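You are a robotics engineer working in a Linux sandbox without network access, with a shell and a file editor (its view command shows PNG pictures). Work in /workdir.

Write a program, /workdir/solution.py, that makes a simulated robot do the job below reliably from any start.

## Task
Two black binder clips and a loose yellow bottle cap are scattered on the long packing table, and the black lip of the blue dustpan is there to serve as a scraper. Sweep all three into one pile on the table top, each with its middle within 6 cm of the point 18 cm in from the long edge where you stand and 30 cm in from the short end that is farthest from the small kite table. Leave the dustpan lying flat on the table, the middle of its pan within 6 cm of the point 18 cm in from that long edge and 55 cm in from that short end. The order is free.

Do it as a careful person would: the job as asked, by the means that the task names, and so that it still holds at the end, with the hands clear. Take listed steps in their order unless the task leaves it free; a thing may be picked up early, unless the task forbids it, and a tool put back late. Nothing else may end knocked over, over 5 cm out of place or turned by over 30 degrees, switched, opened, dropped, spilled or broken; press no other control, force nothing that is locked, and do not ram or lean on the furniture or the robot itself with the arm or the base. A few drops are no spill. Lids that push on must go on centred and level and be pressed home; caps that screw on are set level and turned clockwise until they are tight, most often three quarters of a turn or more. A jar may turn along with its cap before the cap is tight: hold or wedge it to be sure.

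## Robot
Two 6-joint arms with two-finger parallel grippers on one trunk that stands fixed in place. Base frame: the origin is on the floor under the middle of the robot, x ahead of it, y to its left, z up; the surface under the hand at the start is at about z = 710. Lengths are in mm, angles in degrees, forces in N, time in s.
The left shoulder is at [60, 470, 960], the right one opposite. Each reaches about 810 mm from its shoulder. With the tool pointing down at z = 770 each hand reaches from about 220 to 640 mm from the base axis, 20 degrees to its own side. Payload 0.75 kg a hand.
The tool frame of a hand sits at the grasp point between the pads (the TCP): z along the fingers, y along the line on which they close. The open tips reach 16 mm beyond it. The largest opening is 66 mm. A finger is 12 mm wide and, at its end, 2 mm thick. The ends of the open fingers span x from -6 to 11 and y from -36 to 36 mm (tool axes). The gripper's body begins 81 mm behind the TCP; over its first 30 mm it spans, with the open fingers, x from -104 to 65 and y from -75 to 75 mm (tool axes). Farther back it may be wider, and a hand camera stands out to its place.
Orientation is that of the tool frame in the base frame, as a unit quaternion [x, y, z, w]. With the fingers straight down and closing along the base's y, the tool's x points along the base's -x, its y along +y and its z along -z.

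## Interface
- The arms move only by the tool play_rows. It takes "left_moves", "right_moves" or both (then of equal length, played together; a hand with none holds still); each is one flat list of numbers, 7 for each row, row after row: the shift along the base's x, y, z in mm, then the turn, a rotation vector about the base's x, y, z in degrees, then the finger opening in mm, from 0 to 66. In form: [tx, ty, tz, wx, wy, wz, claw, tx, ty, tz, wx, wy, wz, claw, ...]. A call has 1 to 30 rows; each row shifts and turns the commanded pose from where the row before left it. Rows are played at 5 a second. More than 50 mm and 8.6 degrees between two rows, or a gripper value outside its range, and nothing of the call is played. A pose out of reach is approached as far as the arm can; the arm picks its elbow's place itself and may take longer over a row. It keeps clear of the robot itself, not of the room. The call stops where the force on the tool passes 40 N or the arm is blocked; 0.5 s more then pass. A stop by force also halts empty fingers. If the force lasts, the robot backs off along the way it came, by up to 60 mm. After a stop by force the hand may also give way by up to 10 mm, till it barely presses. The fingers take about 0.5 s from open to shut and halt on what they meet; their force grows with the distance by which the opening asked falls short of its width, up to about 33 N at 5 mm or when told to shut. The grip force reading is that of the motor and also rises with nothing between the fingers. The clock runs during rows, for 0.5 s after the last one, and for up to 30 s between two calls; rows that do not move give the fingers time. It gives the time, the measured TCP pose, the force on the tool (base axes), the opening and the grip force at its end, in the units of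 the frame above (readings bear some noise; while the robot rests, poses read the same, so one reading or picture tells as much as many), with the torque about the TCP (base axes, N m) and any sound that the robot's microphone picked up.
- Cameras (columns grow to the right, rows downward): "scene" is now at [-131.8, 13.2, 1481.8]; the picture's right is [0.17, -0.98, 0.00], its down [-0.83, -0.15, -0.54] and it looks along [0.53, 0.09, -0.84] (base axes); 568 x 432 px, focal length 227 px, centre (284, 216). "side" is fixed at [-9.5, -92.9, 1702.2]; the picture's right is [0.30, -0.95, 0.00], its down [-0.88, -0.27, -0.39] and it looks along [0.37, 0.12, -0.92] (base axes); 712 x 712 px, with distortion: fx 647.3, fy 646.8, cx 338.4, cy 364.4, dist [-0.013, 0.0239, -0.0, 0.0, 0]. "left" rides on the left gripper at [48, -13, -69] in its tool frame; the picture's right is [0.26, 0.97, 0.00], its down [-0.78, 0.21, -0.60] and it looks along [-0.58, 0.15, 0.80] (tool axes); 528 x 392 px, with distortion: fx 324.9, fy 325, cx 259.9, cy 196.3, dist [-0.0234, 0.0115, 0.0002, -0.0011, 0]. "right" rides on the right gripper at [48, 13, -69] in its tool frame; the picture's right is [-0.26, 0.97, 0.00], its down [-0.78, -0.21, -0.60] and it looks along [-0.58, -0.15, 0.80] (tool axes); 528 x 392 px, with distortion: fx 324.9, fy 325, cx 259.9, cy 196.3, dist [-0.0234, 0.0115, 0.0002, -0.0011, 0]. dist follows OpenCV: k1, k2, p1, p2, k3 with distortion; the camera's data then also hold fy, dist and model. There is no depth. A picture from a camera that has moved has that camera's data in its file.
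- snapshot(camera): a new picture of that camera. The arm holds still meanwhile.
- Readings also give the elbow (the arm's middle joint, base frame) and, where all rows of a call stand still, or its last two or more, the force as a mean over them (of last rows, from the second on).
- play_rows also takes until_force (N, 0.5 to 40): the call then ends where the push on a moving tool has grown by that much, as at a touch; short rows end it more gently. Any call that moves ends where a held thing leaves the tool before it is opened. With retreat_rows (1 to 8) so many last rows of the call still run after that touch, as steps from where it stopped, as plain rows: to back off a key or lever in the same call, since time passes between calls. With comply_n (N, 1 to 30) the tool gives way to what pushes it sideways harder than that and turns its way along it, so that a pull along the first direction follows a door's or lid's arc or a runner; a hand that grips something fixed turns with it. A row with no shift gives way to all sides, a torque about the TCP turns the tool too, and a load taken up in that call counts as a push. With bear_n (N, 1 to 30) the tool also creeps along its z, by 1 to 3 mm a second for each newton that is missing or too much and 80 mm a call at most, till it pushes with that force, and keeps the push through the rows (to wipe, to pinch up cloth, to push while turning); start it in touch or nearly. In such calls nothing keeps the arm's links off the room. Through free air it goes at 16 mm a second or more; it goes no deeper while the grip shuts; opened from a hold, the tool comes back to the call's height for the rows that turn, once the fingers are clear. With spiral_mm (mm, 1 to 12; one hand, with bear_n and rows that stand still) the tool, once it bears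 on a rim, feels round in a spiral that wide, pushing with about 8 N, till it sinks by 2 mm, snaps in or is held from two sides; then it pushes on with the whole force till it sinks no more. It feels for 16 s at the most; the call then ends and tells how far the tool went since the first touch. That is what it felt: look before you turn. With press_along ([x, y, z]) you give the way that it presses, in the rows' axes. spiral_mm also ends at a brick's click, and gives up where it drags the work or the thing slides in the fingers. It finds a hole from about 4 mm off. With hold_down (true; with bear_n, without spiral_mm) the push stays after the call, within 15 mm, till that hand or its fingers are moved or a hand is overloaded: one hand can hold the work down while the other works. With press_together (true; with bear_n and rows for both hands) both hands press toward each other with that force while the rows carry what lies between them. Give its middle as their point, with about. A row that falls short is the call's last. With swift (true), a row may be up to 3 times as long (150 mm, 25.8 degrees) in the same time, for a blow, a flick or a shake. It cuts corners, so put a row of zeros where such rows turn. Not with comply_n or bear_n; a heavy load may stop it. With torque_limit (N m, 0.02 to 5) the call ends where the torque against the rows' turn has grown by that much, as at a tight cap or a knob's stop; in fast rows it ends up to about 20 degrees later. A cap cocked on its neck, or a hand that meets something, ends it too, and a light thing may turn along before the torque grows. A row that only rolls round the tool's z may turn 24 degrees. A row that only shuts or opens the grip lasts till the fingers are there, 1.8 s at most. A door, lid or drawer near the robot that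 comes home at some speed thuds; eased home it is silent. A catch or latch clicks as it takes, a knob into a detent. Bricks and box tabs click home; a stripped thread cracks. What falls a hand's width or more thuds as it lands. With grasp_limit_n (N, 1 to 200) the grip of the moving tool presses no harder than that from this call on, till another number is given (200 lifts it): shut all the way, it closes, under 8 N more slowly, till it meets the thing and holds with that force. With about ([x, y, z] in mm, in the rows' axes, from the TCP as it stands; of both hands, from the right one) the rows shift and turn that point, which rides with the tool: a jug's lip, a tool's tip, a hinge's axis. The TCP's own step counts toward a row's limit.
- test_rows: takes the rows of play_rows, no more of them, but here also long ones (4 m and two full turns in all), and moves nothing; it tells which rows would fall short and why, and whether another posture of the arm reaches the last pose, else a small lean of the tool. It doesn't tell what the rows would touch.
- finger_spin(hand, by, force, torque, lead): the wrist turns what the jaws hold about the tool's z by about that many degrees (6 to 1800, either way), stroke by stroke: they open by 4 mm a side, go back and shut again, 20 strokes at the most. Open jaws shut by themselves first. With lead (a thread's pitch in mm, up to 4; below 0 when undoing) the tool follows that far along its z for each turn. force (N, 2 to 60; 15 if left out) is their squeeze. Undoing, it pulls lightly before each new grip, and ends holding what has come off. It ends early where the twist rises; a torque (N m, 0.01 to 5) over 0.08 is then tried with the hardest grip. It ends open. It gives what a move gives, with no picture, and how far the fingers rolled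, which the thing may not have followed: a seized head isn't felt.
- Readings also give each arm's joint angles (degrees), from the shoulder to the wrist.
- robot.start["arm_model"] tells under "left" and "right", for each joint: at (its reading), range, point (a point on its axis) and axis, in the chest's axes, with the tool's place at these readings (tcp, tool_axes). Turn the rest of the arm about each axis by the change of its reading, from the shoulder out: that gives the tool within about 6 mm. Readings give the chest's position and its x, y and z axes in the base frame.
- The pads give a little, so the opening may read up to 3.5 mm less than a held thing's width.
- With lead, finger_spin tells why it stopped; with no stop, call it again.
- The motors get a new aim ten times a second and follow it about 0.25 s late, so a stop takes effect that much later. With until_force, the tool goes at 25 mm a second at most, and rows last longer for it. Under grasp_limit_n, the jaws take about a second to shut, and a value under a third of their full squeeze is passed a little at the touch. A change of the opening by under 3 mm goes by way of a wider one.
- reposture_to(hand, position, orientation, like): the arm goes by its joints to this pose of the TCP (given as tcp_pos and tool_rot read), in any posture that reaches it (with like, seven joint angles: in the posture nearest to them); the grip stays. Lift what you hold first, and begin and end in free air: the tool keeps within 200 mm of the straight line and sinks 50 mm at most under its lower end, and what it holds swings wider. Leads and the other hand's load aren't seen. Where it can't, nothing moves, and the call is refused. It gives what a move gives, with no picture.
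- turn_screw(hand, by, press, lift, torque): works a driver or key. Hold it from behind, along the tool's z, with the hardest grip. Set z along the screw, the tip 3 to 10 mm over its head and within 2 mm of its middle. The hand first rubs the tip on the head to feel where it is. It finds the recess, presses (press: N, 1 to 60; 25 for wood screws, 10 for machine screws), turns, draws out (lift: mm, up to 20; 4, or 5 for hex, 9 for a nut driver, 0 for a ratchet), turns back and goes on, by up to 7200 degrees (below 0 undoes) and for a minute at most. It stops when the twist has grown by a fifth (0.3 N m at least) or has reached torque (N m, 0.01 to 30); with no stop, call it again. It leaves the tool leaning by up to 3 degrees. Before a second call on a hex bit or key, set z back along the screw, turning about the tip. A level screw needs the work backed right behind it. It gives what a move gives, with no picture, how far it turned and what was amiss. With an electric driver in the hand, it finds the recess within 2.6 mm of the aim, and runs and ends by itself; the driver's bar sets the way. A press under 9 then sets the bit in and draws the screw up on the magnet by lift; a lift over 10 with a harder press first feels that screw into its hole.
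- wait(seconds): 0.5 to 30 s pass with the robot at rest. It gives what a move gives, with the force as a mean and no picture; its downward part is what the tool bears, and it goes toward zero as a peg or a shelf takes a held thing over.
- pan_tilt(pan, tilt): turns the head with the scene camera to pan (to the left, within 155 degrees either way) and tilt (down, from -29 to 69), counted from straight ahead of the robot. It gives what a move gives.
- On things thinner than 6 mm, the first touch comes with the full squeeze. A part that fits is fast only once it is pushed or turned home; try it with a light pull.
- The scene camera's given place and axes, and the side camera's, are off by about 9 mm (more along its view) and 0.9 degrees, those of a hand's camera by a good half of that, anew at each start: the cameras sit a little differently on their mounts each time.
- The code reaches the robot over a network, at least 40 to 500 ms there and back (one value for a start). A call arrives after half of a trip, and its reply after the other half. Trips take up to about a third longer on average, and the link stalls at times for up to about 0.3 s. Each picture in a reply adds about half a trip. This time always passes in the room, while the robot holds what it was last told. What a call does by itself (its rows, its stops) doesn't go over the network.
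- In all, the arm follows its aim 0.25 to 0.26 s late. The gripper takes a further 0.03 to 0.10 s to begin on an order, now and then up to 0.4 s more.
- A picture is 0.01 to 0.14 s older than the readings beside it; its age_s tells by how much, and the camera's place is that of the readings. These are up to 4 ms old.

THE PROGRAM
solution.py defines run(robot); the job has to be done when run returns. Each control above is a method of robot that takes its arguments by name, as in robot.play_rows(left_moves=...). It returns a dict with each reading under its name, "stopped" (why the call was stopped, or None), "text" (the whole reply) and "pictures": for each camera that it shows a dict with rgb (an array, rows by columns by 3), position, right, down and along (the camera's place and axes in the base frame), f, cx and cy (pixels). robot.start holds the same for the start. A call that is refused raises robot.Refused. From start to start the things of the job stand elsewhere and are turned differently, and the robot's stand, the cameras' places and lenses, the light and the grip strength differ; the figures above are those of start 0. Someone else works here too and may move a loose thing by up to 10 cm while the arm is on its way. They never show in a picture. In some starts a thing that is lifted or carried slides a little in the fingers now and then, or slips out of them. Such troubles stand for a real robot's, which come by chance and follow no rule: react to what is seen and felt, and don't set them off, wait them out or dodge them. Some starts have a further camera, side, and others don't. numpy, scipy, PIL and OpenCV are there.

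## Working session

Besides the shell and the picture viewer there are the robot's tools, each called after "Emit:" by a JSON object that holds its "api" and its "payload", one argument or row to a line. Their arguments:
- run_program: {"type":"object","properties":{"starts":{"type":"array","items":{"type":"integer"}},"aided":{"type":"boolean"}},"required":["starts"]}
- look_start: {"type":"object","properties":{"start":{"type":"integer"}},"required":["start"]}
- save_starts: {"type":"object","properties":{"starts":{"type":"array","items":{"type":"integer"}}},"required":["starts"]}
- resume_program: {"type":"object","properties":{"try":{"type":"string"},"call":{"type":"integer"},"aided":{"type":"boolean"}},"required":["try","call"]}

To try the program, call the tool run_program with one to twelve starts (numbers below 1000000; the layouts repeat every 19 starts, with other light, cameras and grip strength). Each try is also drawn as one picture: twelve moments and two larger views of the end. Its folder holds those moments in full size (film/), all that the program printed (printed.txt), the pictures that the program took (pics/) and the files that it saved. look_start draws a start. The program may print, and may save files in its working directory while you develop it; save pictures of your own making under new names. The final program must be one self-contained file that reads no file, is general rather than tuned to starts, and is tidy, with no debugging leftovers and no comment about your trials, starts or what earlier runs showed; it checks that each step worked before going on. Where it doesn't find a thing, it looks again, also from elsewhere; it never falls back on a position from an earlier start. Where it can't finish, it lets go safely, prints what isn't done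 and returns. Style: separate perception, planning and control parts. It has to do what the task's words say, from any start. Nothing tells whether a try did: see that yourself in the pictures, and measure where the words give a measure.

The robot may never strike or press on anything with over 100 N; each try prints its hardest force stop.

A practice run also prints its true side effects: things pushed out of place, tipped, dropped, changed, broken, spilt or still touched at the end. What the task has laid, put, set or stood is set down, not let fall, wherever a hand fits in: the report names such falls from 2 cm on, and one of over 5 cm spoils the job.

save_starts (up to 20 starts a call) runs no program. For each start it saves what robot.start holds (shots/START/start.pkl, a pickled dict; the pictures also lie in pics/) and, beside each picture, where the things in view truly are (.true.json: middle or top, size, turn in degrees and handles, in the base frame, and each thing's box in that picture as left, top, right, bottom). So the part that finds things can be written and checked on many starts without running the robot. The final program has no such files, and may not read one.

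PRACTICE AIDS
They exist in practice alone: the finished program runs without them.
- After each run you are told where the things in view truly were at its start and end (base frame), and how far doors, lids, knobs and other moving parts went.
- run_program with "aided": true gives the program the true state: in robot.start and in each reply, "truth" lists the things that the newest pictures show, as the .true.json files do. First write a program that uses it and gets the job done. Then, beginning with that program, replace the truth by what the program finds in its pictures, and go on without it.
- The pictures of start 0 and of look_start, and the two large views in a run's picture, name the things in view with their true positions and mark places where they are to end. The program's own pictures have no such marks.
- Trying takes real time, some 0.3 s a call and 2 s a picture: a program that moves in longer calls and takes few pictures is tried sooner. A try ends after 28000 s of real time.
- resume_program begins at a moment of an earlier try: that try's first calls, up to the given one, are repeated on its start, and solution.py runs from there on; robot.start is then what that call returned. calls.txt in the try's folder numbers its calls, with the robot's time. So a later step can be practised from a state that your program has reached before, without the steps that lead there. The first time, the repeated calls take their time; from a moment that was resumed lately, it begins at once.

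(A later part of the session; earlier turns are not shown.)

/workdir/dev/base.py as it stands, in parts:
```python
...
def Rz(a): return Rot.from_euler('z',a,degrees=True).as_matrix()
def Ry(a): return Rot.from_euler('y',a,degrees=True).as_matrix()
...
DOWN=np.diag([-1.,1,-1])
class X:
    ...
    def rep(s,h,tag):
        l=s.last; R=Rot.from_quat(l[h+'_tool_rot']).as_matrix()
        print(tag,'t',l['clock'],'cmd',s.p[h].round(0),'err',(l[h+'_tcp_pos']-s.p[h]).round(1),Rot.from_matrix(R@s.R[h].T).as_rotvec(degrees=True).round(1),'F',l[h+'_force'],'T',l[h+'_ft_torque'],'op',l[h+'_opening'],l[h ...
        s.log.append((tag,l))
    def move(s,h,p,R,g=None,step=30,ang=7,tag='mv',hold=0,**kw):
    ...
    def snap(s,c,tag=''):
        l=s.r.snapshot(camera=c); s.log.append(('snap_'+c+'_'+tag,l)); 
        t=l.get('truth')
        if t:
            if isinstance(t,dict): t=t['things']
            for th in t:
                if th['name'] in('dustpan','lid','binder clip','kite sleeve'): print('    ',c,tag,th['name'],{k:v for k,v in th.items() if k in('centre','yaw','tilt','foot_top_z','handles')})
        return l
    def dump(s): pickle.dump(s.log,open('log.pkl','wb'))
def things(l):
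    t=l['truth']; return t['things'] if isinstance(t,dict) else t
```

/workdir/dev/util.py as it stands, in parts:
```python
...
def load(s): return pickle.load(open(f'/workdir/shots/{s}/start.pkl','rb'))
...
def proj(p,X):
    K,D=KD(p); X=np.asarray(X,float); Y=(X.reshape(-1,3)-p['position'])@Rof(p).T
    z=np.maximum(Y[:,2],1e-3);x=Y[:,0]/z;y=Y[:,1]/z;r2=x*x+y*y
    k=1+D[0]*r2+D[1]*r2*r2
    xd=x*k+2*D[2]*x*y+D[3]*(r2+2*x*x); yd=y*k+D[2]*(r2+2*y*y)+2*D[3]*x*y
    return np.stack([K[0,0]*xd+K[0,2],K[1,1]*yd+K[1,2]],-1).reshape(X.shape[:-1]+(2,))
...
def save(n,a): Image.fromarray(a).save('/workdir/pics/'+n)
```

```bash
cd /workdir/runs/002_start5; ls . pics; grep -v "binder clip {\|lid {" printed.txt | cut -c1-260
```

```text
.:
calls.txt
film
film.png
log.pkl
pics
printed.txt
solution.py

pics:
000_left.json
000_left.png
000_right.json
000_right.png
000_scene.json
000_scene.png
000_side.json
000_side.png
002_left.json
002_left.png
005_right.json
005_right.png
007_right.json
007_right.png
009_right.json
009_right.png
010_left.json
010_left.png
013_right.json
013_right.png
015_right.json
015_right.png
016_left.json
016_left.png
019_left.json
019_left.png
021_right.json
021_right.png
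022_left.json
022_left.png
023_scene.json
023_scene.png
025_left.json
025_left.png
027_left.json
027_left.png
030_left.json
030_left.png
032_left.json
032_left.png
034_left.json
034_left.png
037_left.json
037_left.png
039_left.json
039_left.png
041_left.json
041_left.png
042_right.json
042_right.png
[{'name': 'binder clip', 'centre': [340.0, 313.0, 718.0], 'size': [32.0, 53.0, 17.0], 'yaw': -51.0, 'tilt': 0, 'foot_top_z': [710.0, 727.0]}, {'name': 'packing table front', 'top': [350.0, -310.0, 710.0], 'size': [1460.0, 250.0], 'yaw': -90.0}, {'name': 'binde
mv t 3.6 cmd [400. 120. 830.] err [-4.3  2.2  1.9] [ 0.1  1.2 -0.4] F [-12.8, 7.3, 2.7] T [0.07, -0.38, 0.13] op 65.9 0.0 q [34.9, 29.8, 0.0, 98.6, 39.8, 46.6, -92.0] None []
     left a dustpan {'centre': [393.0, -301.0, 742.0], 'yaw': 88.0, 'tilt': 0, 'foot_top_z': [710.0, 774.0], 'handles': [[388.0, -419.0, 759.0]]}
mv t 7.3 cmd [ 387. -454.  959.] err [-0.5  1.7  4.5] [ 0.8  1.9 -0.2] F [4.3, 0.5, 2.9] T [-0.03, 0.33, -0.02] op 65.9 0.1 q [2.5, -1.8, 0.0, 111.0, 0.9, 72.8, -85.7] None []
clock: 7.3
left_tcp_pos: [396.8, 121.5, 831.6]
left_tool_rot: [0.741, 0.619, -0.208, 0.16]
left_force: [-10.3, 6.7, 1.9]
left_ft_torque: [0.04, -0.3, 0.09]
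left_opening: 65.9
left_grasp_force: 0.0
left_joint angles: [34.8, 30.0, 0.0, 98.3, 40.1, 46.7, -92.3]
left_elbow: [225.7, 355.8, 1191.5]
right_tcp_pos: [386.3, -452.3, 963.5]
right_tool_rot: [-0.693, 0.72, 0.017, -0.007]
right_force: [4.3, 0.5, 2.9]
right_ft_torque: [-0.03, 0.33, -0.02]
right_opening: 65.9
right_grasp_force: 0.1
right_joint angles: [2.5, -1.8, 0.0, 111.0, 0.9, 72.8, -85.7]
right_elbow: [108.4, -468.2, 1263.2]
right joints allow a turn about the tool's z of: [260.0, -90.0]
chest position: [0.0, 0.0, 959.8]
chest axes: [[1.0, 0.0, 0.0], [0.0, 1.0, 0.0], [0.0, 0.0, 1.0]]
head pan, tilt: [2.7, 61.7]
     right 200 dustpan {'centre': [393.0, -301.0, 742.0], 'yaw': 88.0, 'tilt': 0, 'foot_top_z': [710.0, 774.0], 'handles': [[388.0, -419.0, 759.0]]}
taken
mv t 9.1 cmd [ 389. -394.  839.] err [-0.3 -1.2 10.7] [0.8 1.3 0.1] F [1.7, 0.4, 6.5] T [-0.14, 0.32, 0.11] op 65.9 0.1 q [12.2, 10.4, 0.0, 120.2, 1.4, 50.5, -76.8] None []
     right 80 dustpan {'centre': [393.0, -301.0, 742.0], 'yaw': 88.0, 'tilt': 0, 'foot_top_z': [710.0, 774.0], 'handles': [[388.0, -419.0, 759.0]]}
mv t 11.2 cmd [ 389. -394.  759.] err [-0.4  0.   9.5] [ 0.8  1.3 -0.1] F [3.1, 0.7, 5.2] T [-0.11, 0.33, 0.05] op 65.9 0.1 q [12.4, 22.5, 0.0, 122.7, 1.8, 35.9, -77.1] None []
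     right 0 dustpan {'centre': [393.0, -301.0, 742.0], 'yaw': 88.0, 'tilt': 0, 'foot_top_z': [710.0, 774.0], 'handles': [[388.0, -419.0, 759.0]]}
     left 0 dustpan {'centre': [393.0, -301.0, 742.0], 'yaw': 88.0, 'tilt': 0, 'foot_top_z': [710.0, 774.0], 'handles': [[388.0, -419.0, 759.0]]}
mv t 13.4 cmd [ 389. -394.  759.] err [-0.7 -0.2  7.9] [ 0.8  1.1 -0.1] F [-3.0, -0.6, 5.1] T [0.06, -0.68, -0.02] op 21.9 20.6 q [12.4, 22.5, 0.0, 123.0, 1.8, 35.3, -77.1] None []
     right shut dustpan {'centre': [392.0, -301.0, 742.0], 'yaw': 87.0, 'tilt': 0, 'foot_top_z': [710.0, 774.0], 'handles': [[386.0, -419.0, 759.0]]}
mv t 16.2 cmd [ 389. -394.  819.] err [-9.1 -2.  -5.9] [ 0.3  3.6 -0.2] F [0.3, -0.6, -12.5] T [0.02, -0.47, -0.04] op 21.8 21.0 q [12.4, 15.5, 0.0, 121.9, 1.5, 46.2, -76.6] None []
     right up dustpan {'centre': [381.0, -307.0, 774.0], 'yaw': 88.0, 'tilt': 9, 'foot_top_z': [710.0, 838.0], 'handles': [[378.0, -422.0, 808.0]]}
     left up dustpan {'centre': [381.0, -307.0, 774.0], 'yaw': 88.0, 'tilt': 9, 'foot_top_z': [710.0, 838.0], 'handles': [[378.0, -422.0, 808.0]]}
wait t 27.3 cmd [ 389. -394.  819.] err [-7.  -1.4 -3.3] [ 0.5  3.3 -0.1] F [4.2, 1.0, -10.6] T [-0.08, -0.22, -0.03] op 21.8 21.3 q [12.4, 15.2, 0.0, 121.7, 1.4, 46.3, -76.6] None []
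     left up2 dustpan {'centre': [383.0, -306.0, 776.0], 'yaw': 88.0, 'tilt': 10, 'foot_top_z': [710.0, 841.0], 'handles': [[381.0, -421.0, 811.0]]}
mv t 31.2 cmd [ 391. -334.  979.] err [-2.7 -0.7  2.8] [ 0.7  1.6 -0.6] F [-12.0, -9.6, -7.0] T [0.3, -0.18, 0.17] op 21.8 20.4 q [36.2, 14.5, 0.0, 92.8, -25.3, 96.4, -49.3] None []
     right tilt dustpan {'centre': [395.0, -304.0, 890.0], 'yaw': 85.0, 'tilt': 57, 'foot_top_z': [728.0, 1051.0], 'handles': [[391.0, -355.0, 998.0]]}
     left tilt dustpan {'centre': [396.0, -304.0, 890.0], 'yaw': 85.0, 'tilt': 57, 'foot_top_z': [728.0, 1051.0], 'handles': [[391.0, -355.0, 998.0]]}
     scene tilt dustpan {'centre': [396.0, -304.0, 890.0], 'yaw': 85.0, 'tilt': 57, 'foot_top_z': [728.0, 1051.0], 'handles': [[391.0, -355.0, 998.0]]}
mv t 34.0 cmd [ 391. -334.  929.] err [-1.3 -0.4  8.7] [ 0.8  1.3 -0.4] F [2.4, 0.6, 6.5] T [-0.03, 0.46, -0.08] op 21.8 21.7 q [36.2, 17.5, 0.0, 97.3, -25.3, 89.2, -46.1] None []
     left 170 dustpan {'centre': [397.0, -288.0, 855.0], 'yaw': 87.0, 'tilt': 46, 'foot_top_z': [710.0, 1000.0], 'handles': [[393.0, -358.0, 952.0]]}
mv t 35.9 cmd [ 391. -334.  909.] err [-0.7  0.5  8.3] [ 0.9  1.4 -0.3] F [1.5, 1.2, 6.5] T [-0.07, 0.47, -0.12] op 21.8 20.9 q [36.2, 19.3, 0.0, 98.8, -25.3, 86.2, -44.8] None []
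     left 150 dustpan {'centre': [398.0, -278.0, 842.0], 'yaw': 87.0, 'tilt': 39, 'foot_top_z': [710.0, 974.0], 'handles': [[394.0, -360.0, 930.0]]}
mv t 37.5 cmd [ 391. -334.  899.] err [-1.1  0.3  7.7] [ 0.9  1.4 -0.3] F [1.4, 0.7, 6.3] T [-0.06, 0.46, -0.1] op 21.8 21.0 q [36.2, 20.2, 0.0, 99.6, -25.4, 84.6, -43.9] None []
     left 140 dustpan {'centre': [398.0, -274.0, 835.0], 'yaw': 87.0, 'tilt': 36, 'foot_top_z': [710.0, 961.0], 'handles': [[393.0, -361.0, 918.0]]}
mv t 39.2 cmd [ 391. -334.  889.] err [-1.2  0.6  8.1] [ 0.9  1.3 -0.5] F [2.0, 1.2, 5.0] T [-0.02, 0.51, -0.13] op 21.8 21.1 q [36.2, 21.1, 0.0, 100.2, -25.4, 83.3, -43.2] None []
     left 130 dustpan {'centre': [398.0, -271.0, 829.0], 'yaw': 87.0, 'tilt': 33, 'foot_top_z': [710.0, 949.0], 'handles': [[393.0, -361.0, 908.0]]}
mv t 40.9 cmd [ 391. -334.  879.] err [-1.   0.6  8.3] [ 0.9  1.3 -0.5] F [2.1, 0.4, 5.4] T [0.01, 0.45, -0.15] op 21.8 20.9 q [36.3, 22.1, 0.0, 100.8, -25.5, 81.8, -42.5] None []
     left 120 dustpan {'centre': [398.0, -268.0, 823.0], 'yaw': 87.0, 'tilt': 30, 'foot_top_z': [710.0, 936.0], 'handles': [[394.0, -362.0, 897.0]]}
mv t 42.6 cmd [ 391. -334.  869.] err [-1.5  0.8  8.4] [ 0.9  1.3 -0.5] F [1.9, 1.2, 6.3] T [0.0, 0.48, -0.14] op 21.8 20.9 q [36.3, 23.1, 0.0, 101.4, -25.5, 80.4, -41.8] None []
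     left 110 dustpan {'centre': [398.0, -265.0, 817.0], 'yaw': 87.0, 'tilt': 27, 'foot_top_z': [710.0, 924.0], 'handles': [[393.0, -362.0, 886.0]]}
mv t 44.2 cmd [ 391. -334.  859.] err [-1.4  0.6  8.3] [ 0.9  1.3 -0.5] F [1.5, 1.2, 5.9] T [-0.01, 0.46, -0.13] op 21.8 21.3 q [36.3, 24.2, 0.0, 101.9, -25.7, 79.0, -41.1] None []
     left 100 dustpan {'centre': [399.0, -262.0, 810.0], 'yaw': 87.0, 'tilt': 25, 'foot_top_z': [710.0, 911.0], 'handles': [[393.0, -363.0, 876.0]]}
mv t 46.7 cmd [ 391. -334.  909.] err [-4.2 -2.2 -9.3] [-0.7  2.9 -0.9] F [2.2, 1.0, -11.5] T [0.1, -0.32, 0.22] op 21.8 21.0 q [36.3, 21.7, 0.0, 99.6, -25.5, 85.6, -43.7] None []
     left 150 dustpan {'centre': [395.0, -274.0, 831.0], 'yaw': 87.0, 'tilt': 33, 'foot_top_z': [710.0, 953.0], 'handles': [[390.0, -364.0, 911.0]]}
     right end dustpan {'centre': [395.0, -274.0, 831.0], 'yaw': 87.0, 'tilt': 33, 'foot_top_z': [710.0, 953.0], 'handles': [[390.0, -364.0, 911.0]]}
```

View /workdir/runs/002_start5/film.png

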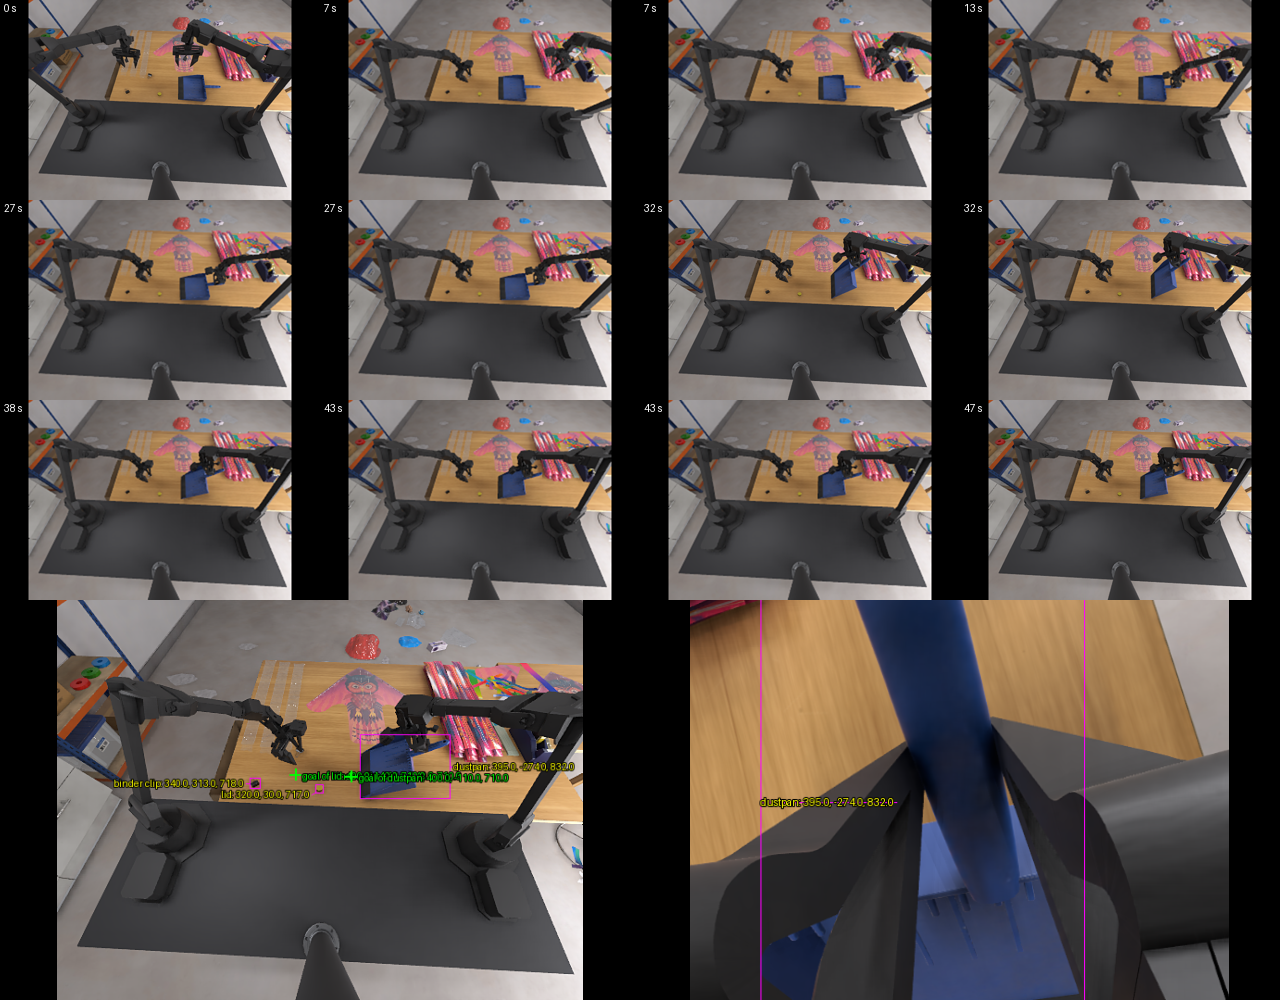

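```bash
cd /workdir; cat > dev/mont.py <<'EOF'
import sys,cv2,numpy as np
out,cols,*fs=sys.argv[1:]; cols=int(cols)
ims=[]
for f in fs:
    i=cv2.imread(f); c=np.zeros((432,568,3),np.uint8)
    if i.shape[0]>432 or i.shape[1]>568:
        k=min(432/i.shape[0],568/i.shape[1]); i=cv2.resize(i,None,fx=k,fy=k,interpolation=cv2.INTER_AREA)
    c[:i.shape[0],:i.shape[1]]=i[:432,:568]; cv2.putText(c,f.split('/')[-1],(5,425),0,.6,(0,255,255),1); ims.append(c)
while len(ims)%cols: ims.append(ims[0]*0)
cv2.imwrite(out,np.vstack([np.hstack(ims[i:i+cols]) for i in range(0,len(ims),cols)]))
EOF
cd runs/002_start5/pics; python3 /workdir/dev/mont.py /workdir/pics/a.png 3 002_left.png 005_right.png 007_right.png 009_right.png 013_right.png 016_left.png 021_right.png 022_left.png 023_scene.png
```

```text
(no output)
```

View /workdir/pics/a.png

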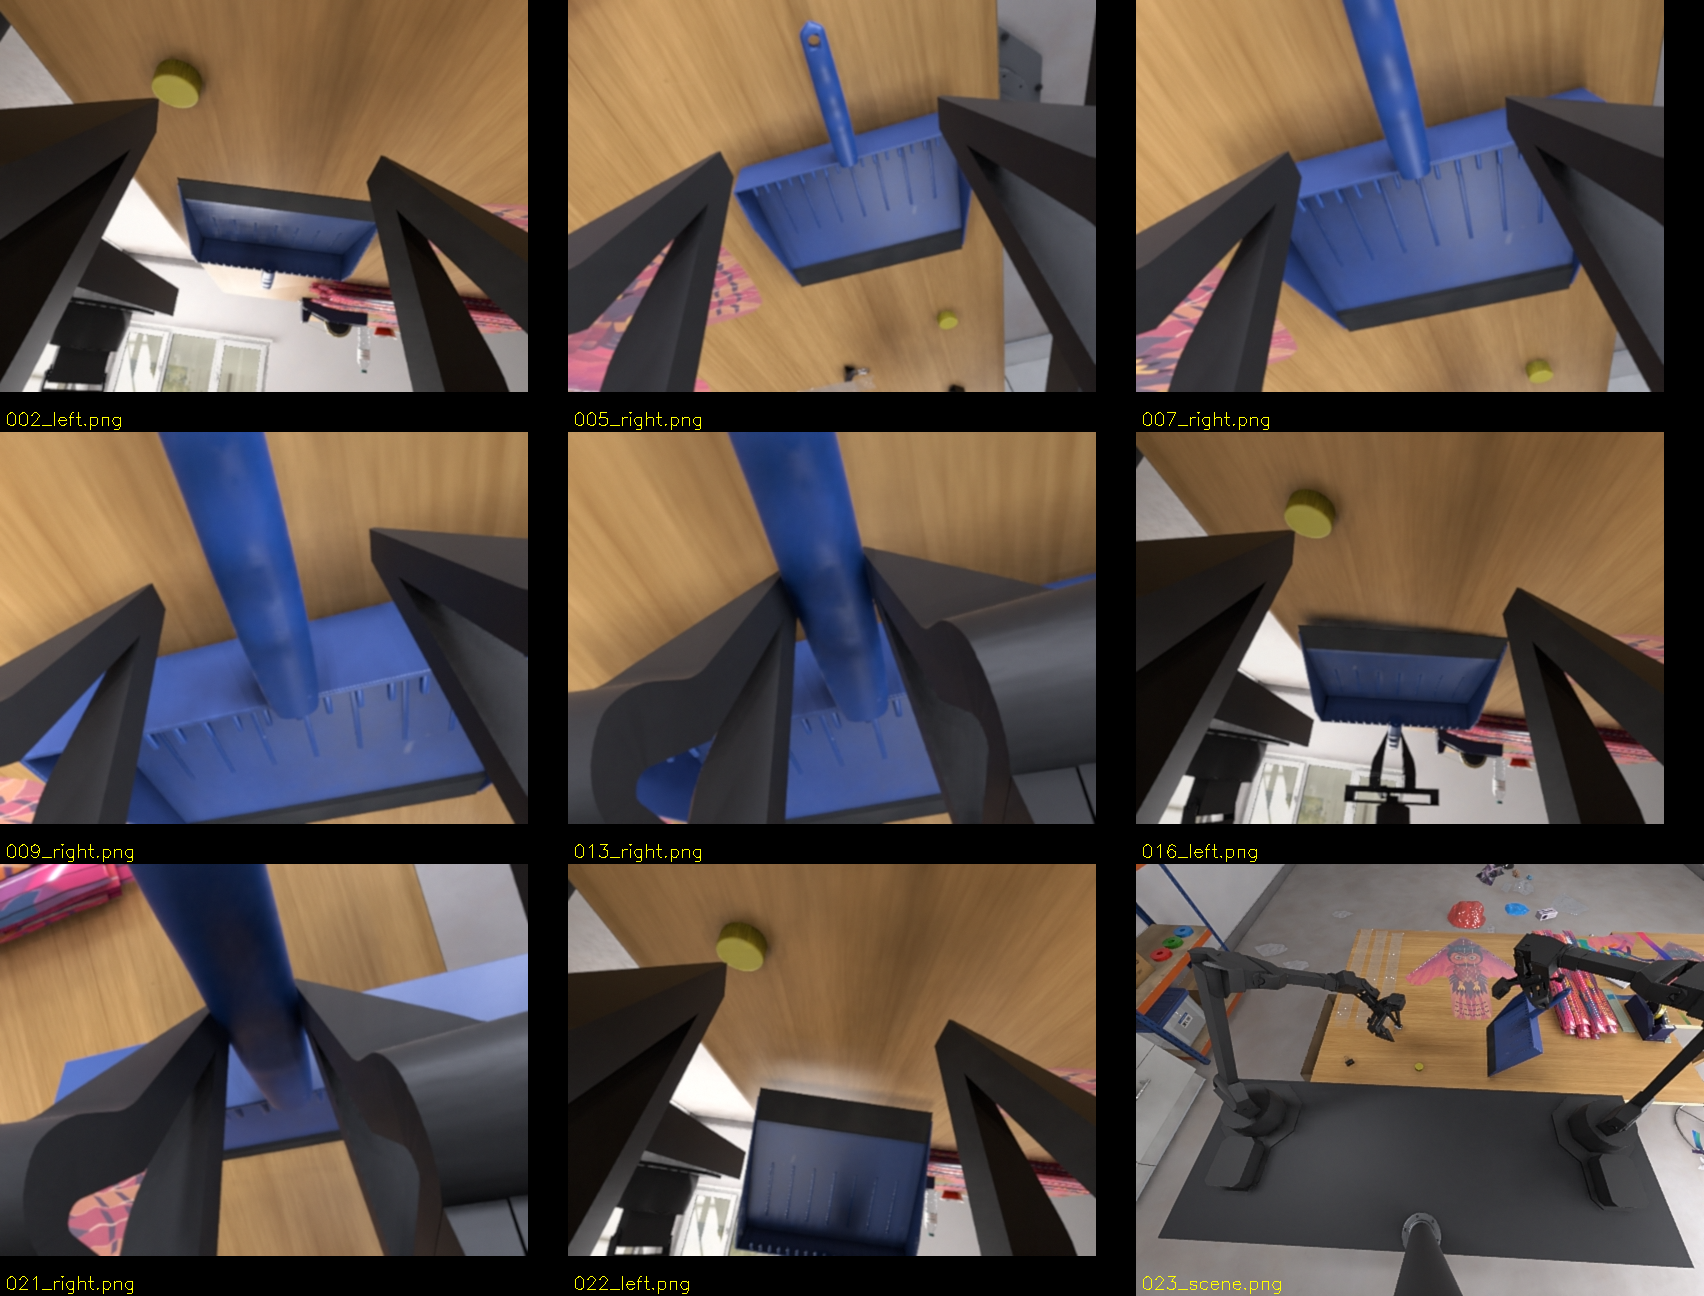

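```bash
cd /workdir/dev; cat > ov.py <<'EOF'
from util import *
from base import *
log=pickle.load(open('/workdir/runs/002_start5/log.pkl','rb'))
out=[]
for tag,l in log:
    if tag in('snap_left_a','snap_right_200','snap_right_80','snap_right_0'):
        c=tag.split('_')[1]; p=l['pictures'][c]; im=cv2.resize(p['rgb'],None,fx=1.7,fy=1.7,interpolation=cv2.INTER_CUBIC)
        print(tag,[ (t['name'],t.get('box')) for t in things(l)])
        P=lambda X:((proj(p,X)+.5)*1.7-.5).round().astype(np.int32)
        for t in things(l):
            if t['name']=='dustpan':
                R=Rz(t['yaw']);o=np.array(t['centre'][:2]+[710.])
                for pl in ([(171.5,122.5,0),(171.5,-122.5,0),(-41.5,-122.5,0),(-41.5,122.5,0)],[(-41.5,122.5,60),(-41.5,-122.5,60)],[(-171.5,0,50),(-41.5,0,49)],[(136.5,122.5,0),(136.5,-122.5,0)]):
                    cv2.polylines(im,[P(np.array(pl)@R.T+o)],True,(0,255,0),1)
            elif 'centre' in t: cv2.circle(im,tuple(P(np.array([t['centre']]))[0].tolist()),4,(255,0,0),1)
        cv2.polylines(im,[P(np.array([[220,y,710] for y in range(-500,300,50)]))],False,(255,0,0),1)
        out.append(im)
save('a.png',np.vstack([np.hstack(out[:2]),np.hstack(out[2:])]))
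EOF
python3 ov.py
```

```text
snap_left_a [('binder clip', None), ('packing table front', None), ('binder clip', None), ('lid', None), ('dustpan', None)]
snap_right_200 [('binder clip', None), ('packing table front', None), ('binder clip', None), ('lid', None), ('dustpan', None)]
snap_right_80 [('binder clip', None), ('packing table front', None), ('binder clip', None), ('lid', None), ('dustpan', None)]
snap_right_0 [('binder clip', None), ('packing table front', None), ('binder clip', None), ('lid', None), ('dustpan', None)]/workdir/dev/ov.py:9: RuntimeWarning: invalid value encountered in cast
  P=lambda X:((proj(p,X)+.5)*1.7-.5).round().astype(np.int32)
```

View /workdir/pics/a.png

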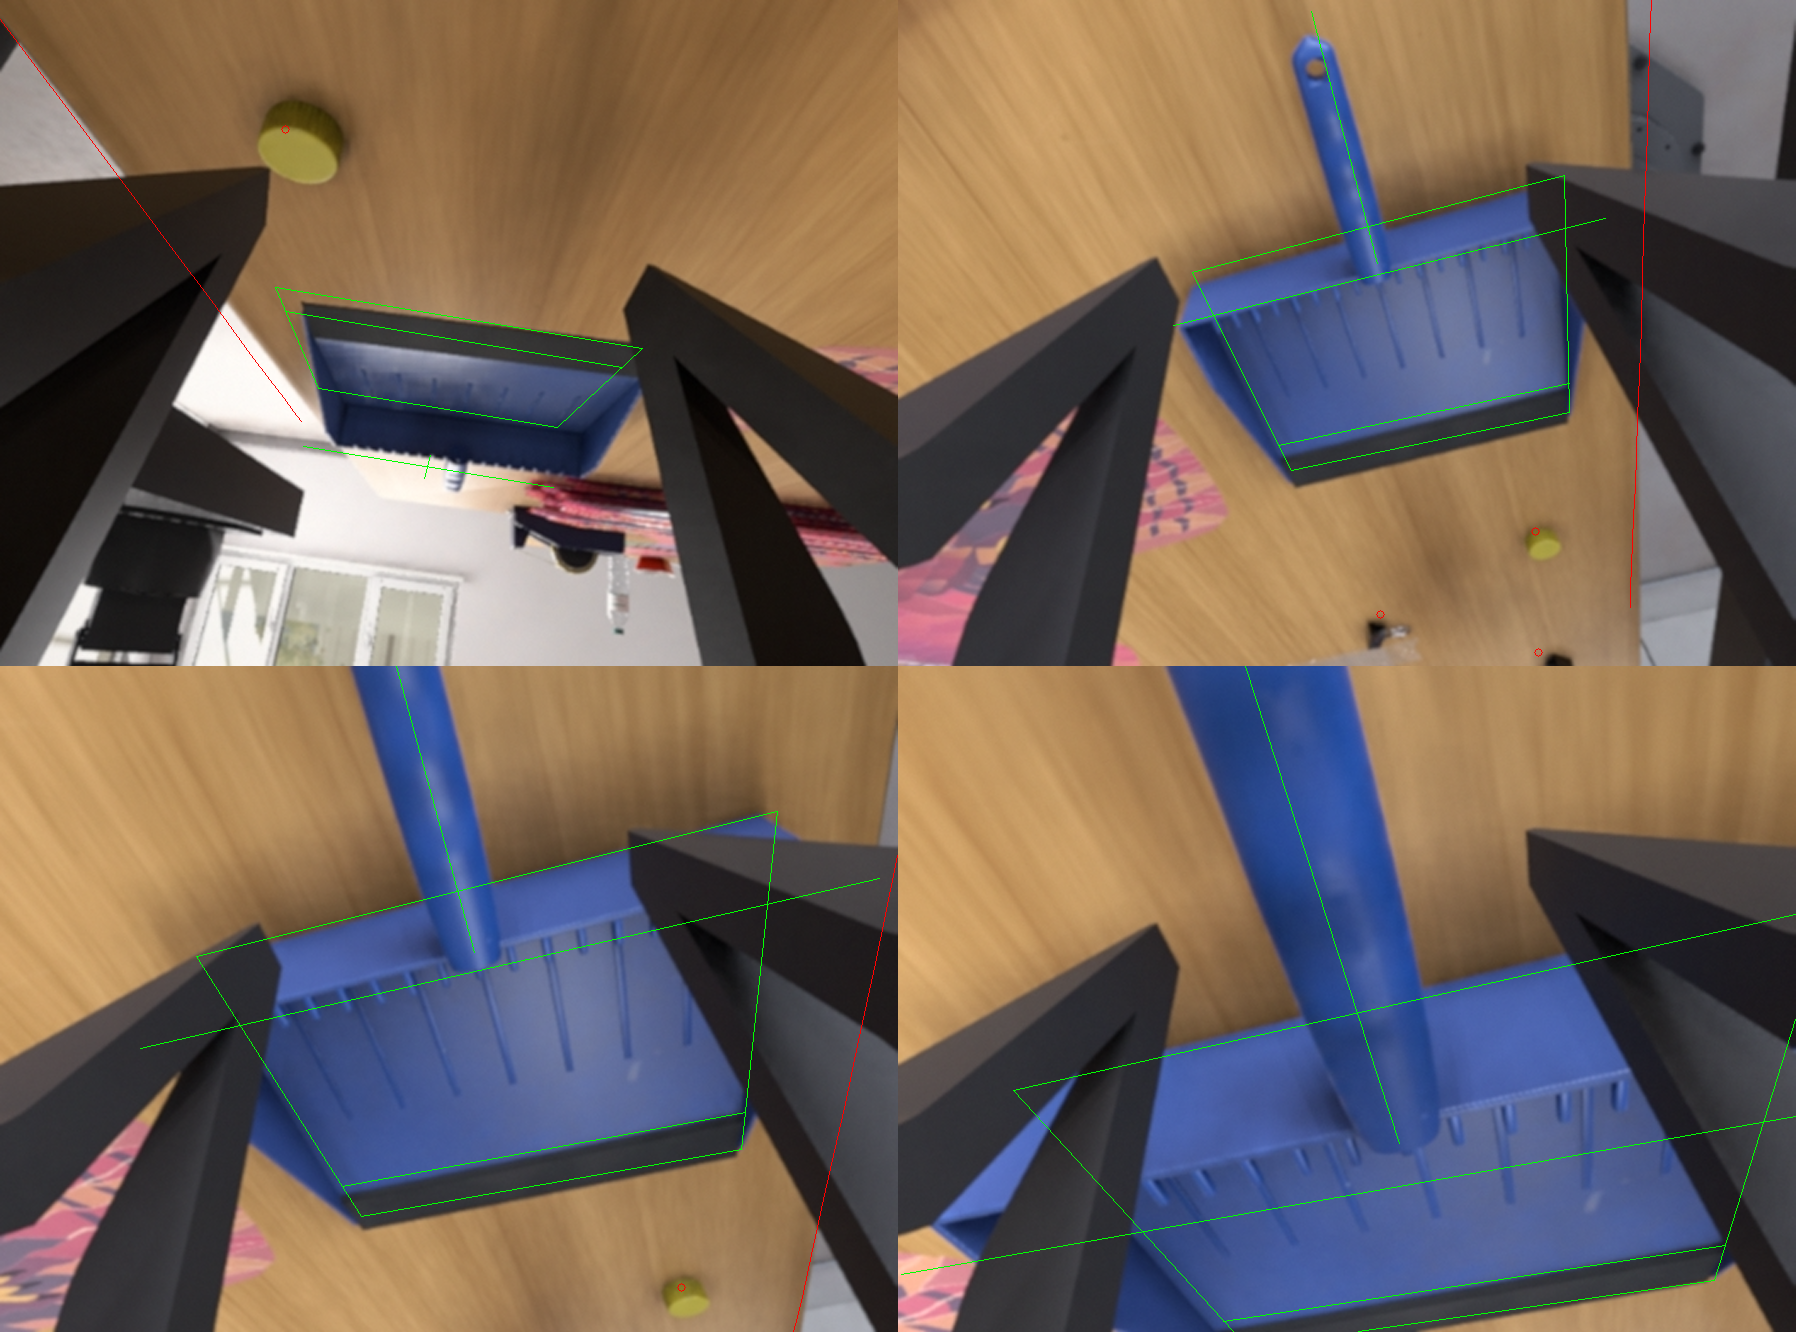

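```bash
cd /workdir; cat >> dev/base.py <<'EOF'
def fine(x,h,p,R,n=2,**kw):
    p=np.array(p,float)
    x.move(h,p,R,**kw)
    for i in range(n):
        e=p-x.last[h+'_tcp_pos']; Rm=Rot.from_quat(x.last[h+'_tool_rot']).as_matrix()
        x.move(h,x.p[h]+0.8*e,Rot.from_rotvec(0.8*Rot.from_matrix(R@Rm.T).as_rotvec()).as_matrix()@x.R[h],tag='  fine')
    print('  reached',(x.last[h+'_tcp_pos']-p).round(1))
def get(l,n): return [t for t in things(l) if t['name']==n]
EOF
cat dev/base.py > solution.py; cat >> solution.py <<'EOF'
def run(robot):
    x=X(robot)
    try:
        x.move('left',[450,330,900],Rz(-100)@Ry(-20)@DOWN)
        for lean,dz,du in ((0,-8,45),(0,-25,50),(45,-5,35),(60,-8,45)):
            print('=====',lean,dz,du)
            pan=get(x.snap('left','a'),'dustpan')[0]
            H=np.array(pan['handles'][0]); yaw=pan['yaw']; R=Rz(yaw)@Ry(-lean)@DOWN; u=Rz(yaw)[:,0]
            H=H+du*u+[0,0,dz]
            x.move('right',H+[0,0,80],R)
            fine(x,'right',H,R,step=15,n=1)
            x.move('right',x.p['right'],x.R['right'],g=0,hold=3); x.snap('right','shut')
            x.move('right',H+[0,0,70],R,step=10,hold=3); x.snap('left','up')
            x.move('right',H+[0,0,160],R,step=10,hold=3); x.snap('left','up')
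            x.last=robot.wait(seconds=5); x.rep('right','wait'); x.snap('right','up2')
            x.move('right',H+[0,0,-6],R,step=10,hold=3);x.snap('right','down')
            x.move('right',H+[0,0,-6],R,g=66,hold=3)
            x.move('right',H+[0,0,80],R)
    finally: x.dump()
EOF
```

```text
(no output)
```

Emit:
{"api": "run_program", "payload": {
  "starts": [5],
  "aided": true
}}

```text
start 5: the program ran to its end; ended at 113 s after 65 calls; force stops 0; side effects: none; picture: runs/003_start5/film.png
truly, at the start (base frame, mm): binder clip middle [340.0, 313.0, 718.0], turned -51.0 degrees; packing table front top [350.0, -310.0, 710.0], turned -90.0 degrees; binder clip middle [509.0, 136.0, 718.0], turned 68.0 degrees; lid middle [320.0, 30.0, 717.0], turned -90.0 degrees; dustpan middle [393.0, -301.0, 742.0], turned 88.0 degrees
truly, at the end (base frame, mm): binder clip middle [340.0, 313.0, 718.0], turned -51.0 degrees; packing table front top [350.0, -310.0, 710.0], turned -90.0 degrees; binder clip middle [509.0, 136.0, 718.0], turned 68.0 degrees; lid middle [320.0, 30.0, 717.0], turned -90.0 degrees; dustpan middle [362.0, -297.0, 742.0], turned 96.0 degrees
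 dustpan {'centre': [362.0, -298.0, 805.0], 'yaw': 94.0, 'tilt': 5, 'foot_top_z': [763.0, 848.0], 'handles': [[372.0, -416.0, 822.0]]}
mv t 98.7 cmd [ 378. -371.  911.] err [-5.5 -0.1 -4.9] [0.7 2.8 0.7] F [-0.2, 1.2, -13.6] T [-0.5, -0.22, -0.35] op 22.0 21.5 q [-13.4, 14.7, 0.0, 125.7, 60.2, 76.3, -137.5] None []
     left up binder clip {'centre': [340.0, 313.0, 718.0], 'yaw': -51.0, 'tilt': 0, 'foot_top_z': [710.0, 727.0]}
     left up binder clip {'centre': [509.0, 136.0, 718.0], 'yaw': 68.0, 'tilt': 0, 'foot_top_z': [710.0, 727.0]}
     left up lid {'centre': [320.0, 30.0, 717.0], 'yaw': -90.0, 'tilt': 0, 'foot_top_z': [710.0, 724.0]}
     left up dustpan {'centre': [361.0, -299.0, 891.0], 'yaw': 94.0, 'tilt': 6, 'foot_top_z': [846.0, 937.0], 'handles': [[371.0, -417.0, 910.0]]}
wait t 104.6 cmd [ 378. -371.  911.] err [-5.3 -0.4 -3.6] [0.6 2.6 0.8] F [2.8, 0.5, -11.6] T [-0.46, -0.19, -0.3] op 22.0 20.6 q [-13.4, 14.6, 0.0, 125.5, 60.1, 76.5, -137.3] None []
     right up2 binder clip {'centre': [340.0, 313.0, 718.0], 'yaw': -51.0, 'tilt': 0, 'foot_top_z': [710.0, 727.0]}
     right up2 binder clip {'centre': [509.0, 136.0, 718.0], 'yaw': 68.0, 'tilt': 0, 'foot_top_z': [710.0, 727.0]}
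     right up2 lid {'centre': [320.0, 30.0, 717.0], 'yaw': -90.0, 'tilt': 0, 'foot_top_z': [710.0, 724.0]}
     right up2 dustpan {'centre': [362.0, -299.0, 893.0], 'yaw': 94.0, 'tilt': 6, 'foot_top_z': [847.0, 939.0], 'handles': [[372.0, -417.0, 911.0]]}
mv t 109.4 cmd [ 378. -371.  745.] err [-5.   0.6  9.1] [0.8 0.3 1.5] F [-7.3, 1.4, 9.1] T [0.14, -0.33, 0.13] op 22.5 21.0 q [-13.3, 42.4, 0.0, 122.6, 68.6, 65.3, -163.7] None []
     right down binder clip {'centre': [340.0, 313.0, 718.0], 'yaw': -51.0, 'tilt': 0, 'foot_top_z': [710.0, 727.0]}
     right down binder clip {'centre': [509.0, 136.0, 718.0], 'yaw': 68.0, 'tilt': 0, 'foot_top_z': [710.0, 727.0]}
     right down lid {'centre': [320.0, 30.0, 717.0], 'yaw': -90.0, 'tilt': 0, 'foot_top_z': [710.0, 724.0]}
     right down dustpan {'centre': [362.0, -297.0, 744.0], 'yaw': 95.0, 'tilt': 1, 'foot_top_z': [710.0, 778.0], 'handles': [[373.0, -415.0, 761.0]]}
mv t 111.3 cmd [ 378. -371.  745.] err [-4.5  0.6  8.2] [0.8 1.  1. ] F [-7.0, 1.5, 7.7] T [0.12, -0.02, 0.08] op 66.1 0.1 q [-13.3, 42.6, 0.0, 122.5, 68.8, 65.3, -162.9] None []
mv t 112.5 cmd [ 378. -371.  831.] err [-3.7 -0.1 -2.6] [0.9 2.1 0.8] F [9.0, -1.7, -11.3] T [-0.34, -0.13, -0.23] op 66.1 0.1 q [-13.4, 28.4, 0.0, 125.7, 64.2, 69.9, -150.8] None []
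```

```bash
cd /workdir/runs/; cd $(ls -d * | tail -1); grep -v "binder clip {\|lid {" printed.txt | sed 's/ T \[[^]]*\]//; s/ q \[[^]]*\]//' | cut -c1-200
```

```text
mv t 3.6 cmd [450. 330. 900.] err [-2.9 -0.4  1.3] [-0.1  1.6 -0.3] F [-14.4, 1.5, -0.7] op 65.9 0.0 None []
===== 0 -8 45
     left a dustpan {'centre': [393.0, -301.0, 742.0], 'yaw': 88.0, 'tilt': 0, 'foot_top_z': [710.0, 774.0], 'handles': [[388.0, -419.0, 759.0]]}
mv t 7.3 cmd [ 390. -374.  831.] err [-1.   1.2  9.7] [ 0.7  1.3 -0.3] F [1.6, 1.0, 5.6] op 65.9 0.1 None []
mv t 9.1 cmd [ 390. -374.  751.] err [-0.9  0.  10.4] [ 0.6  1.2 -0.2] F [2.2, 0.7, 4.8] op 65.9 0.1 None []
  fine t 10.0 cmd [ 390. -374.  743.] err [-0.5 -0.2 10.1] [ 1.   1.4 -0.1] F [3.8, 0.8, 5.2] op 65.9 0.2 None []
  reached [ 0.2 -0.2  1.8]
mv t 11.8 cmd [ 390. -374.  743.] err [-0.6 -0.7  9.2] [ 0.7  1.  -0.3] F [-2.3, -1.2, 3.6] op 21.7 21.0 None []
     right shut dustpan {'centre': [393.0, -301.0, 742.0], 'yaw': 88.0, 'tilt': 0, 'foot_top_z': [710.0, 774.0], 'handles': [[388.0, -419.0, 759.0]]}
mv t 14.8 cmd [ 390. -374.  821.] err [-9.9 -2.  -6.2] [ 0.1  3.3 -0. ] F [-0.1, 0.1, -12.4] op 21.7 21.1 None []
     left up dustpan {'centre': [382.0, -307.0, 785.0], 'yaw': 88.0, 'tilt': 14, 'foot_top_z': [710.0, 860.0], 'handles': [[379.0, -418.0, 831.0]]}
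mv t 18.1 cmd [ 390. -374.  911.] err [-6.1 -1.6 -7.5] [-0.   3.5  0.3] F [1.3, 1.0, -12.1] op 21.6 20.9 None []
     left up dustpan {'centre': [383.0, -322.0, 846.0], 'yaw': 90.0, 'tilt': 37, 'foot_top_z': [710.0, 982.0], 'handles': [[385.0, -406.0, 931.0]]}
wait t 24.0 cmd [ 390. -374.  911.] err [-4.9 -1.3 -5.5] [0.1 3.2 0.2] F [2.7, 1.0, -9.4] op 21.6 21.2 None []
     right up2 dustpan {'centre': [384.0, -322.0, 847.0], 'yaw': 90.0, 'tilt': 38, 'foot_top_z': [710.0, 985.0], 'handles': [[386.0, -405.0, 934.0]]}
mv t 28.8 cmd [ 390. -374.  745.] err [-1.3 -0.2  8.7] [ 0.6  1.  -0.1] F [2.2, 1.0, 5.3] op 21.7 20.7 None []
     right down dustpan {'centre': [391.0, -301.0, 742.0], 'yaw': 87.0, 'tilt': 0, 'foot_top_z': [710.0, 774.0], 'handles': [[386.0, -419.0, 760.0]]}
mv t 31.5 cmd [ 390. -374.  745.] err [-1.4  0.   8.6] [ 0.5  1.  -0.1] F [0.2, 0.0, 0.5] op 65.6 0.0 None []
mv t 32.8 cmd [ 390. -374.  831.] err [-9.1 -1.5 -5.4] [ 0.5  3.3 -0. ] F [0.0, -0.4, -9.7] op 65.6 0.1 None []
===== 0 -25 50
     left a dustpan {'centre': [391.0, -301.0, 742.0], 'yaw': 87.0, 'tilt': 0, 'foot_top_z': [710.0, 774.0], 'handles': [[386.0, -419.0, 759.0]]}
mv t 33.8 cmd [ 389. -369.  814.] err [-1.1 -0.1  9.7] [0.7 1.1 0. ] F [1.5, 0.0, 6.7] op 65.6 0.0 None []
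mv t 35.7 cmd [ 389. -369.  734.] err [-2.  -0.4  9.2] [0.4 1.2 0. ] F [-1.4, 0.0, 5.3] op 65.6 0.2 None []
  fine t 36.5 cmd [ 390. -369.  727.] err [-1.8 -1.2 10. ] [0.8 1.5 0. ] F [0.7, -0.3, 6.4] op 65.6 0.0 None []
  reached [-0.2 -0.8  2.6]
mv t 38.4 cmd [ 390. -369.  727.] err [-1.6 -1.4  8.7] [0.6 1.4 0.1] F [3.3, -0.4, 7.6] op 16.9 21.1 None []
     right shut dustpan {'centre': [392.0, -301.0, 742.0], 'yaw': 87.0, 'tilt': 0, 'foot_top_z': [710.0, 774.0], 'handles': [[387.0, -419.0, 759.0]]}
mv t 41.4 cmd [ 389. -369.  804.] err [-10.6  -2.6  -6.4] [-0.2  3.6 -0.2] F [-0.5, -0.4, -13.5] op 19.5 20.6 None []
     left up dustpan {'centre': [382.0, -306.0, 778.0], 'yaw': 87.0, 'tilt': 12, 'foot_top_z': [710.0, 846.0], 'handles': [[376.0, -418.0, 820.0]]}
mv t 44.6 cmd [ 389. -369.  894.] err [-6.8 -1.8 -7. ] [-0.3  3.7 -0.2] F [1.8, -0.2, -12.5] op 19.6 21.5 None []
     left up dustpan {'centre': [385.0, -318.0, 841.0], 'yaw': 87.0, 'tilt': 38, 'foot_top_z': [710.0, 973.0], 'handles': [[381.0, -400.0, 929.0]]}
wait t 50.5 cmd [ 389. -369.  894.] err [-6.  -1.3 -5.1] [-0.1  3.4 -0.2] F [5.0, 1.9, -9.9] op 19.6 21.1 None []
     right up2 dustpan {'centre': [387.0, -318.0, 843.0], 'yaw': 87.0, 'tilt': 38, 'foot_top_z': [712.0, 975.0], 'handles': [[381.0, -400.0, 930.0]]}
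mv t 55.3 cmd [ 389. -369.  728.] err [-0.1 -1.8 12.1] [0.8 1.  0.1] F [-3.2, -4.3, 16.9] op 18.7 21.1 None []
     right down dustpan {'centre': [392.0, -303.0, 747.0], 'yaw': 87.0, 'tilt': 7, 'foot_top_z': [695.0, 799.0], 'handles': [[385.0, -422.0, 750.0]]}
mv t 58.2 cmd [ 389. -369.  728.] err [ 0.3 -2.3 12.2] [0.4 0.9 0.1] F [-2.4, -1.6, 0.3] op 66.1 0.0 None []
mv t 59.5 cmd [ 389. -369.  814.] err [-8.8 -2.5 -6.2] [0.4 3.2 0.2] F [-0.7, -0.8, -9.9] op 66.1 0.0 None []
===== 45 -5 35
     left a dustpan {'centre': [392.0, -298.0, 742.0], 'yaw': 87.0, 'tilt': 0, 'foot_top_z': [710.0, 774.0], 'handles': [[386.0, -417.0, 759.0]]}
mv t 61.8 cmd [ 388. -382.  834.] err [ 0.2 -1.1  7.7] [-0.2  0.7  0.7] F [2.0, 0.7, 6.0] op 66.1 0.0 None []
mv t 63.6 cmd [ 388. -382.  754.] err [-5.5  1.2  9.2] [1.  1.4 0.9] F [-8.0, 1.5, 7.7] op 66.1 0.2 None []
  fine t 64.5 cmd [ 392. -383.  747.] err [-4.8  0.4  9.1] [0.9 1.7 0.6] F [-9.1, 0.1, 7.7] op 66.1 0.0 None []
  reached [-0.3 -0.6  1.7]
mv t 66.1 cmd [ 392. -383.  747.] err [-3.3  0.3  8.6] [0.9 1.2 0.8] F [-9.7, 0.8, 9.4] op 22.0 21.3 None []
     right shut dustpan {'centre': [389.0, -298.0, 742.0], 'yaw': 86.0, 'tilt': 0, 'foot_top_z': [710.0, 774.0], 'handles': [[382.0, -416.0, 759.0]]}
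mv t 69.2 cmd [ 388. -382.  824.] err [-5.4 -1.1 -3.4] [0.2 2.5 0.6] F [10.0, -1.6, -12.2] op 22.1 21.5 None []
     left up dustpan {'centre': [377.0, -303.0, 789.0], 'yaw': 90.0, 'tilt': 14, 'foot_top_z': [710.0, 869.0], 'handles': [[378.0, -414.0, 833.0]]}
mv t 72.4 cmd [ 388. -382.  914.] err [-6.7 -1.  -5.3] [0.8 3.1 0.8] F [1.2, 1.6, -12.3] op 22.1 21.3 None []
     left up dustpan {'centre': [374.0, -308.0, 866.0], 'yaw': 91.0, 'tilt': 22, 'foot_top_z': [762.0, 970.0], 'handles': [[378.0, -412.0, 925.0]]}
wait t 78.3 cmd [ 388. -382.  914.] err [-5.5 -1.2 -3.5] [0.8 2.8 0.9] F [3.6, 0.3, -9.4] op 22.1 21.1 None []
     right up2 dustpan {'centre': [376.0, -308.0, 867.0], 'yaw': 91.0, 'tilt': 22, 'foot_top_z': [764.0, 971.0], 'handles': [[379.0, -412.0, 926.0]]}
mv t 83.2 cmd [ 388. -382.  748.] err [-5.5 -0.2  8.4] [1.  0.7 1.4] F [-7.7, 0.7, 7.9] op 22.1 21.4 None []
     right down dustpan {'centre': [380.0, -297.0, 743.0], 'yaw': 89.0, 'tilt': 0, 'foot_top_z': [710.0, 775.0], 'handles': [[377.0, -416.0, 760.0]]}
mv t 85.1 cmd [ 388. -382.  748.] err [-5.4 -0.3  7.4] [0.8 1.2 0.9] F [-8.2, 1.8, 7.0] op 65.9 0.0 None []
mv t 86.4 cmd [ 388. -382.  834.] err [-2.6 -1.  -2.8] [1.  2.5 0.6] F [9.5, -0.9, -9.7] op 65.9 0.1 None []
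===== 60 -8 45
     left a dustpan {'centre': [380.0, -297.0, 742.0], 'yaw': 89.0, 'tilt': 0, 'foot_top_z': [710.0, 774.0], 'handles': [[377.0, -416.0, 759.0]]}
mv t 87.8 cmd [ 378. -371.  831.] err [-2.2 -0.4  7.5] [0.3 1.  0.9] F [-3.0, 1.6, 4.0] op 65.9 0.1 None []
mv t 89.6 cmd [ 378. -371.  751.] err [-4.9  0.9  9.5] [0.9 1.4 1. ] F [-8.1, 1.2, 8.7] op 65.9 0.0 None []
  fine t 90.5 cmd [ 382. -372.  743.] err [-4.8  0.4  9.3] [1.  1.4 0.9] F [-7.1, 0.9, 8.1] op 65.9 0.0 None []
  reached [-0.9 -0.3  1.7]
mv t 92.3 cmd [ 382. -372.  743.] err [-3.9  0.2  8.5] [0.7 0.8 1.1] F [-8.6, 1.0, 10.3] op 22.4 20.9 None []
     right shut dustpan {'centre': [368.0, -297.0, 742.0], 'yaw': 94.0, 'tilt': 0, 'foot_top_z': [710.0, 774.0], 'handles': [[377.0, -416.0, 759.0]]}
mv t 95.4 cmd [ 378. -371.  821.] err [-4.8  0.2 -3.9] [0.6 2.2 0.7] F [9.1, -0.8, -14.9] op 22.0 21.0 None []
     left up dustpan {'centre': [362.0, -298.0, 805.0], 'yaw': 94.0, 'tilt': 5, 'foot_top_z': [763.0, 848.0], 'handles': [[372.0, -416.0, 822.0]]}
mv t 98.7 cmd [ 378. -371.  911.] err [-5.5 -0.1 -4.9] [0.7 2.8 0.7] F [-0.2, 1.2, -13.6] op 22.0 21.5 None []
     left up dustpan {'centre': [361.0, -299.0, 891.0], 'yaw': 94.0, 'tilt': 6, 'foot_top_z': [846.0, 937.0], 'handles': [[371.0, -417.0, 910.0]]}
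wait t 104.6 cmd [ 378. -371.  911.] err [-5.3 -0.4 -3.6] [0.6 2.6 0.8] F [2.8, 0.5, -11.6] op 22.0 20.6 None []
     right up2 dustpan {'centre': [362.0, -299.0, 893.0], 'yaw': 94.0, 'tilt': 6, 'foot_top_z': [847.0, 939.0], 'handles': [[372.0, -417.0, 911.0]]}
mv t 109.4 cmd [ 378. -371.  745.] err [-5.   0.6  9.1] [0.8 0.3 1.5] F [-7.3, 1.4, 9.1] op 22.5 21.0 None []
     right down dustpan {'centre': [362.0, -297.0, 744.0], 'yaw': 95.0, 'tilt': 1, 'foot_top_z': [710.0, 778.0], 'handles': [[373.0, -415.0, 761.0]]}
mv t 111.3 cmd [ 378. -371.  745.] err [-4.5  0.6  8.2] [0.8 1.  1. ] F [-7.0, 1.5, 7.7] op 66.1 0.1 None []
mv t 112.5 cmd [ 378. -371.  831.] err [-3.7 -0.1 -2.6] [0.9 2.1 0.8] F [9.0, -1.7, -11.3] op 66.1 0.1 None []
```

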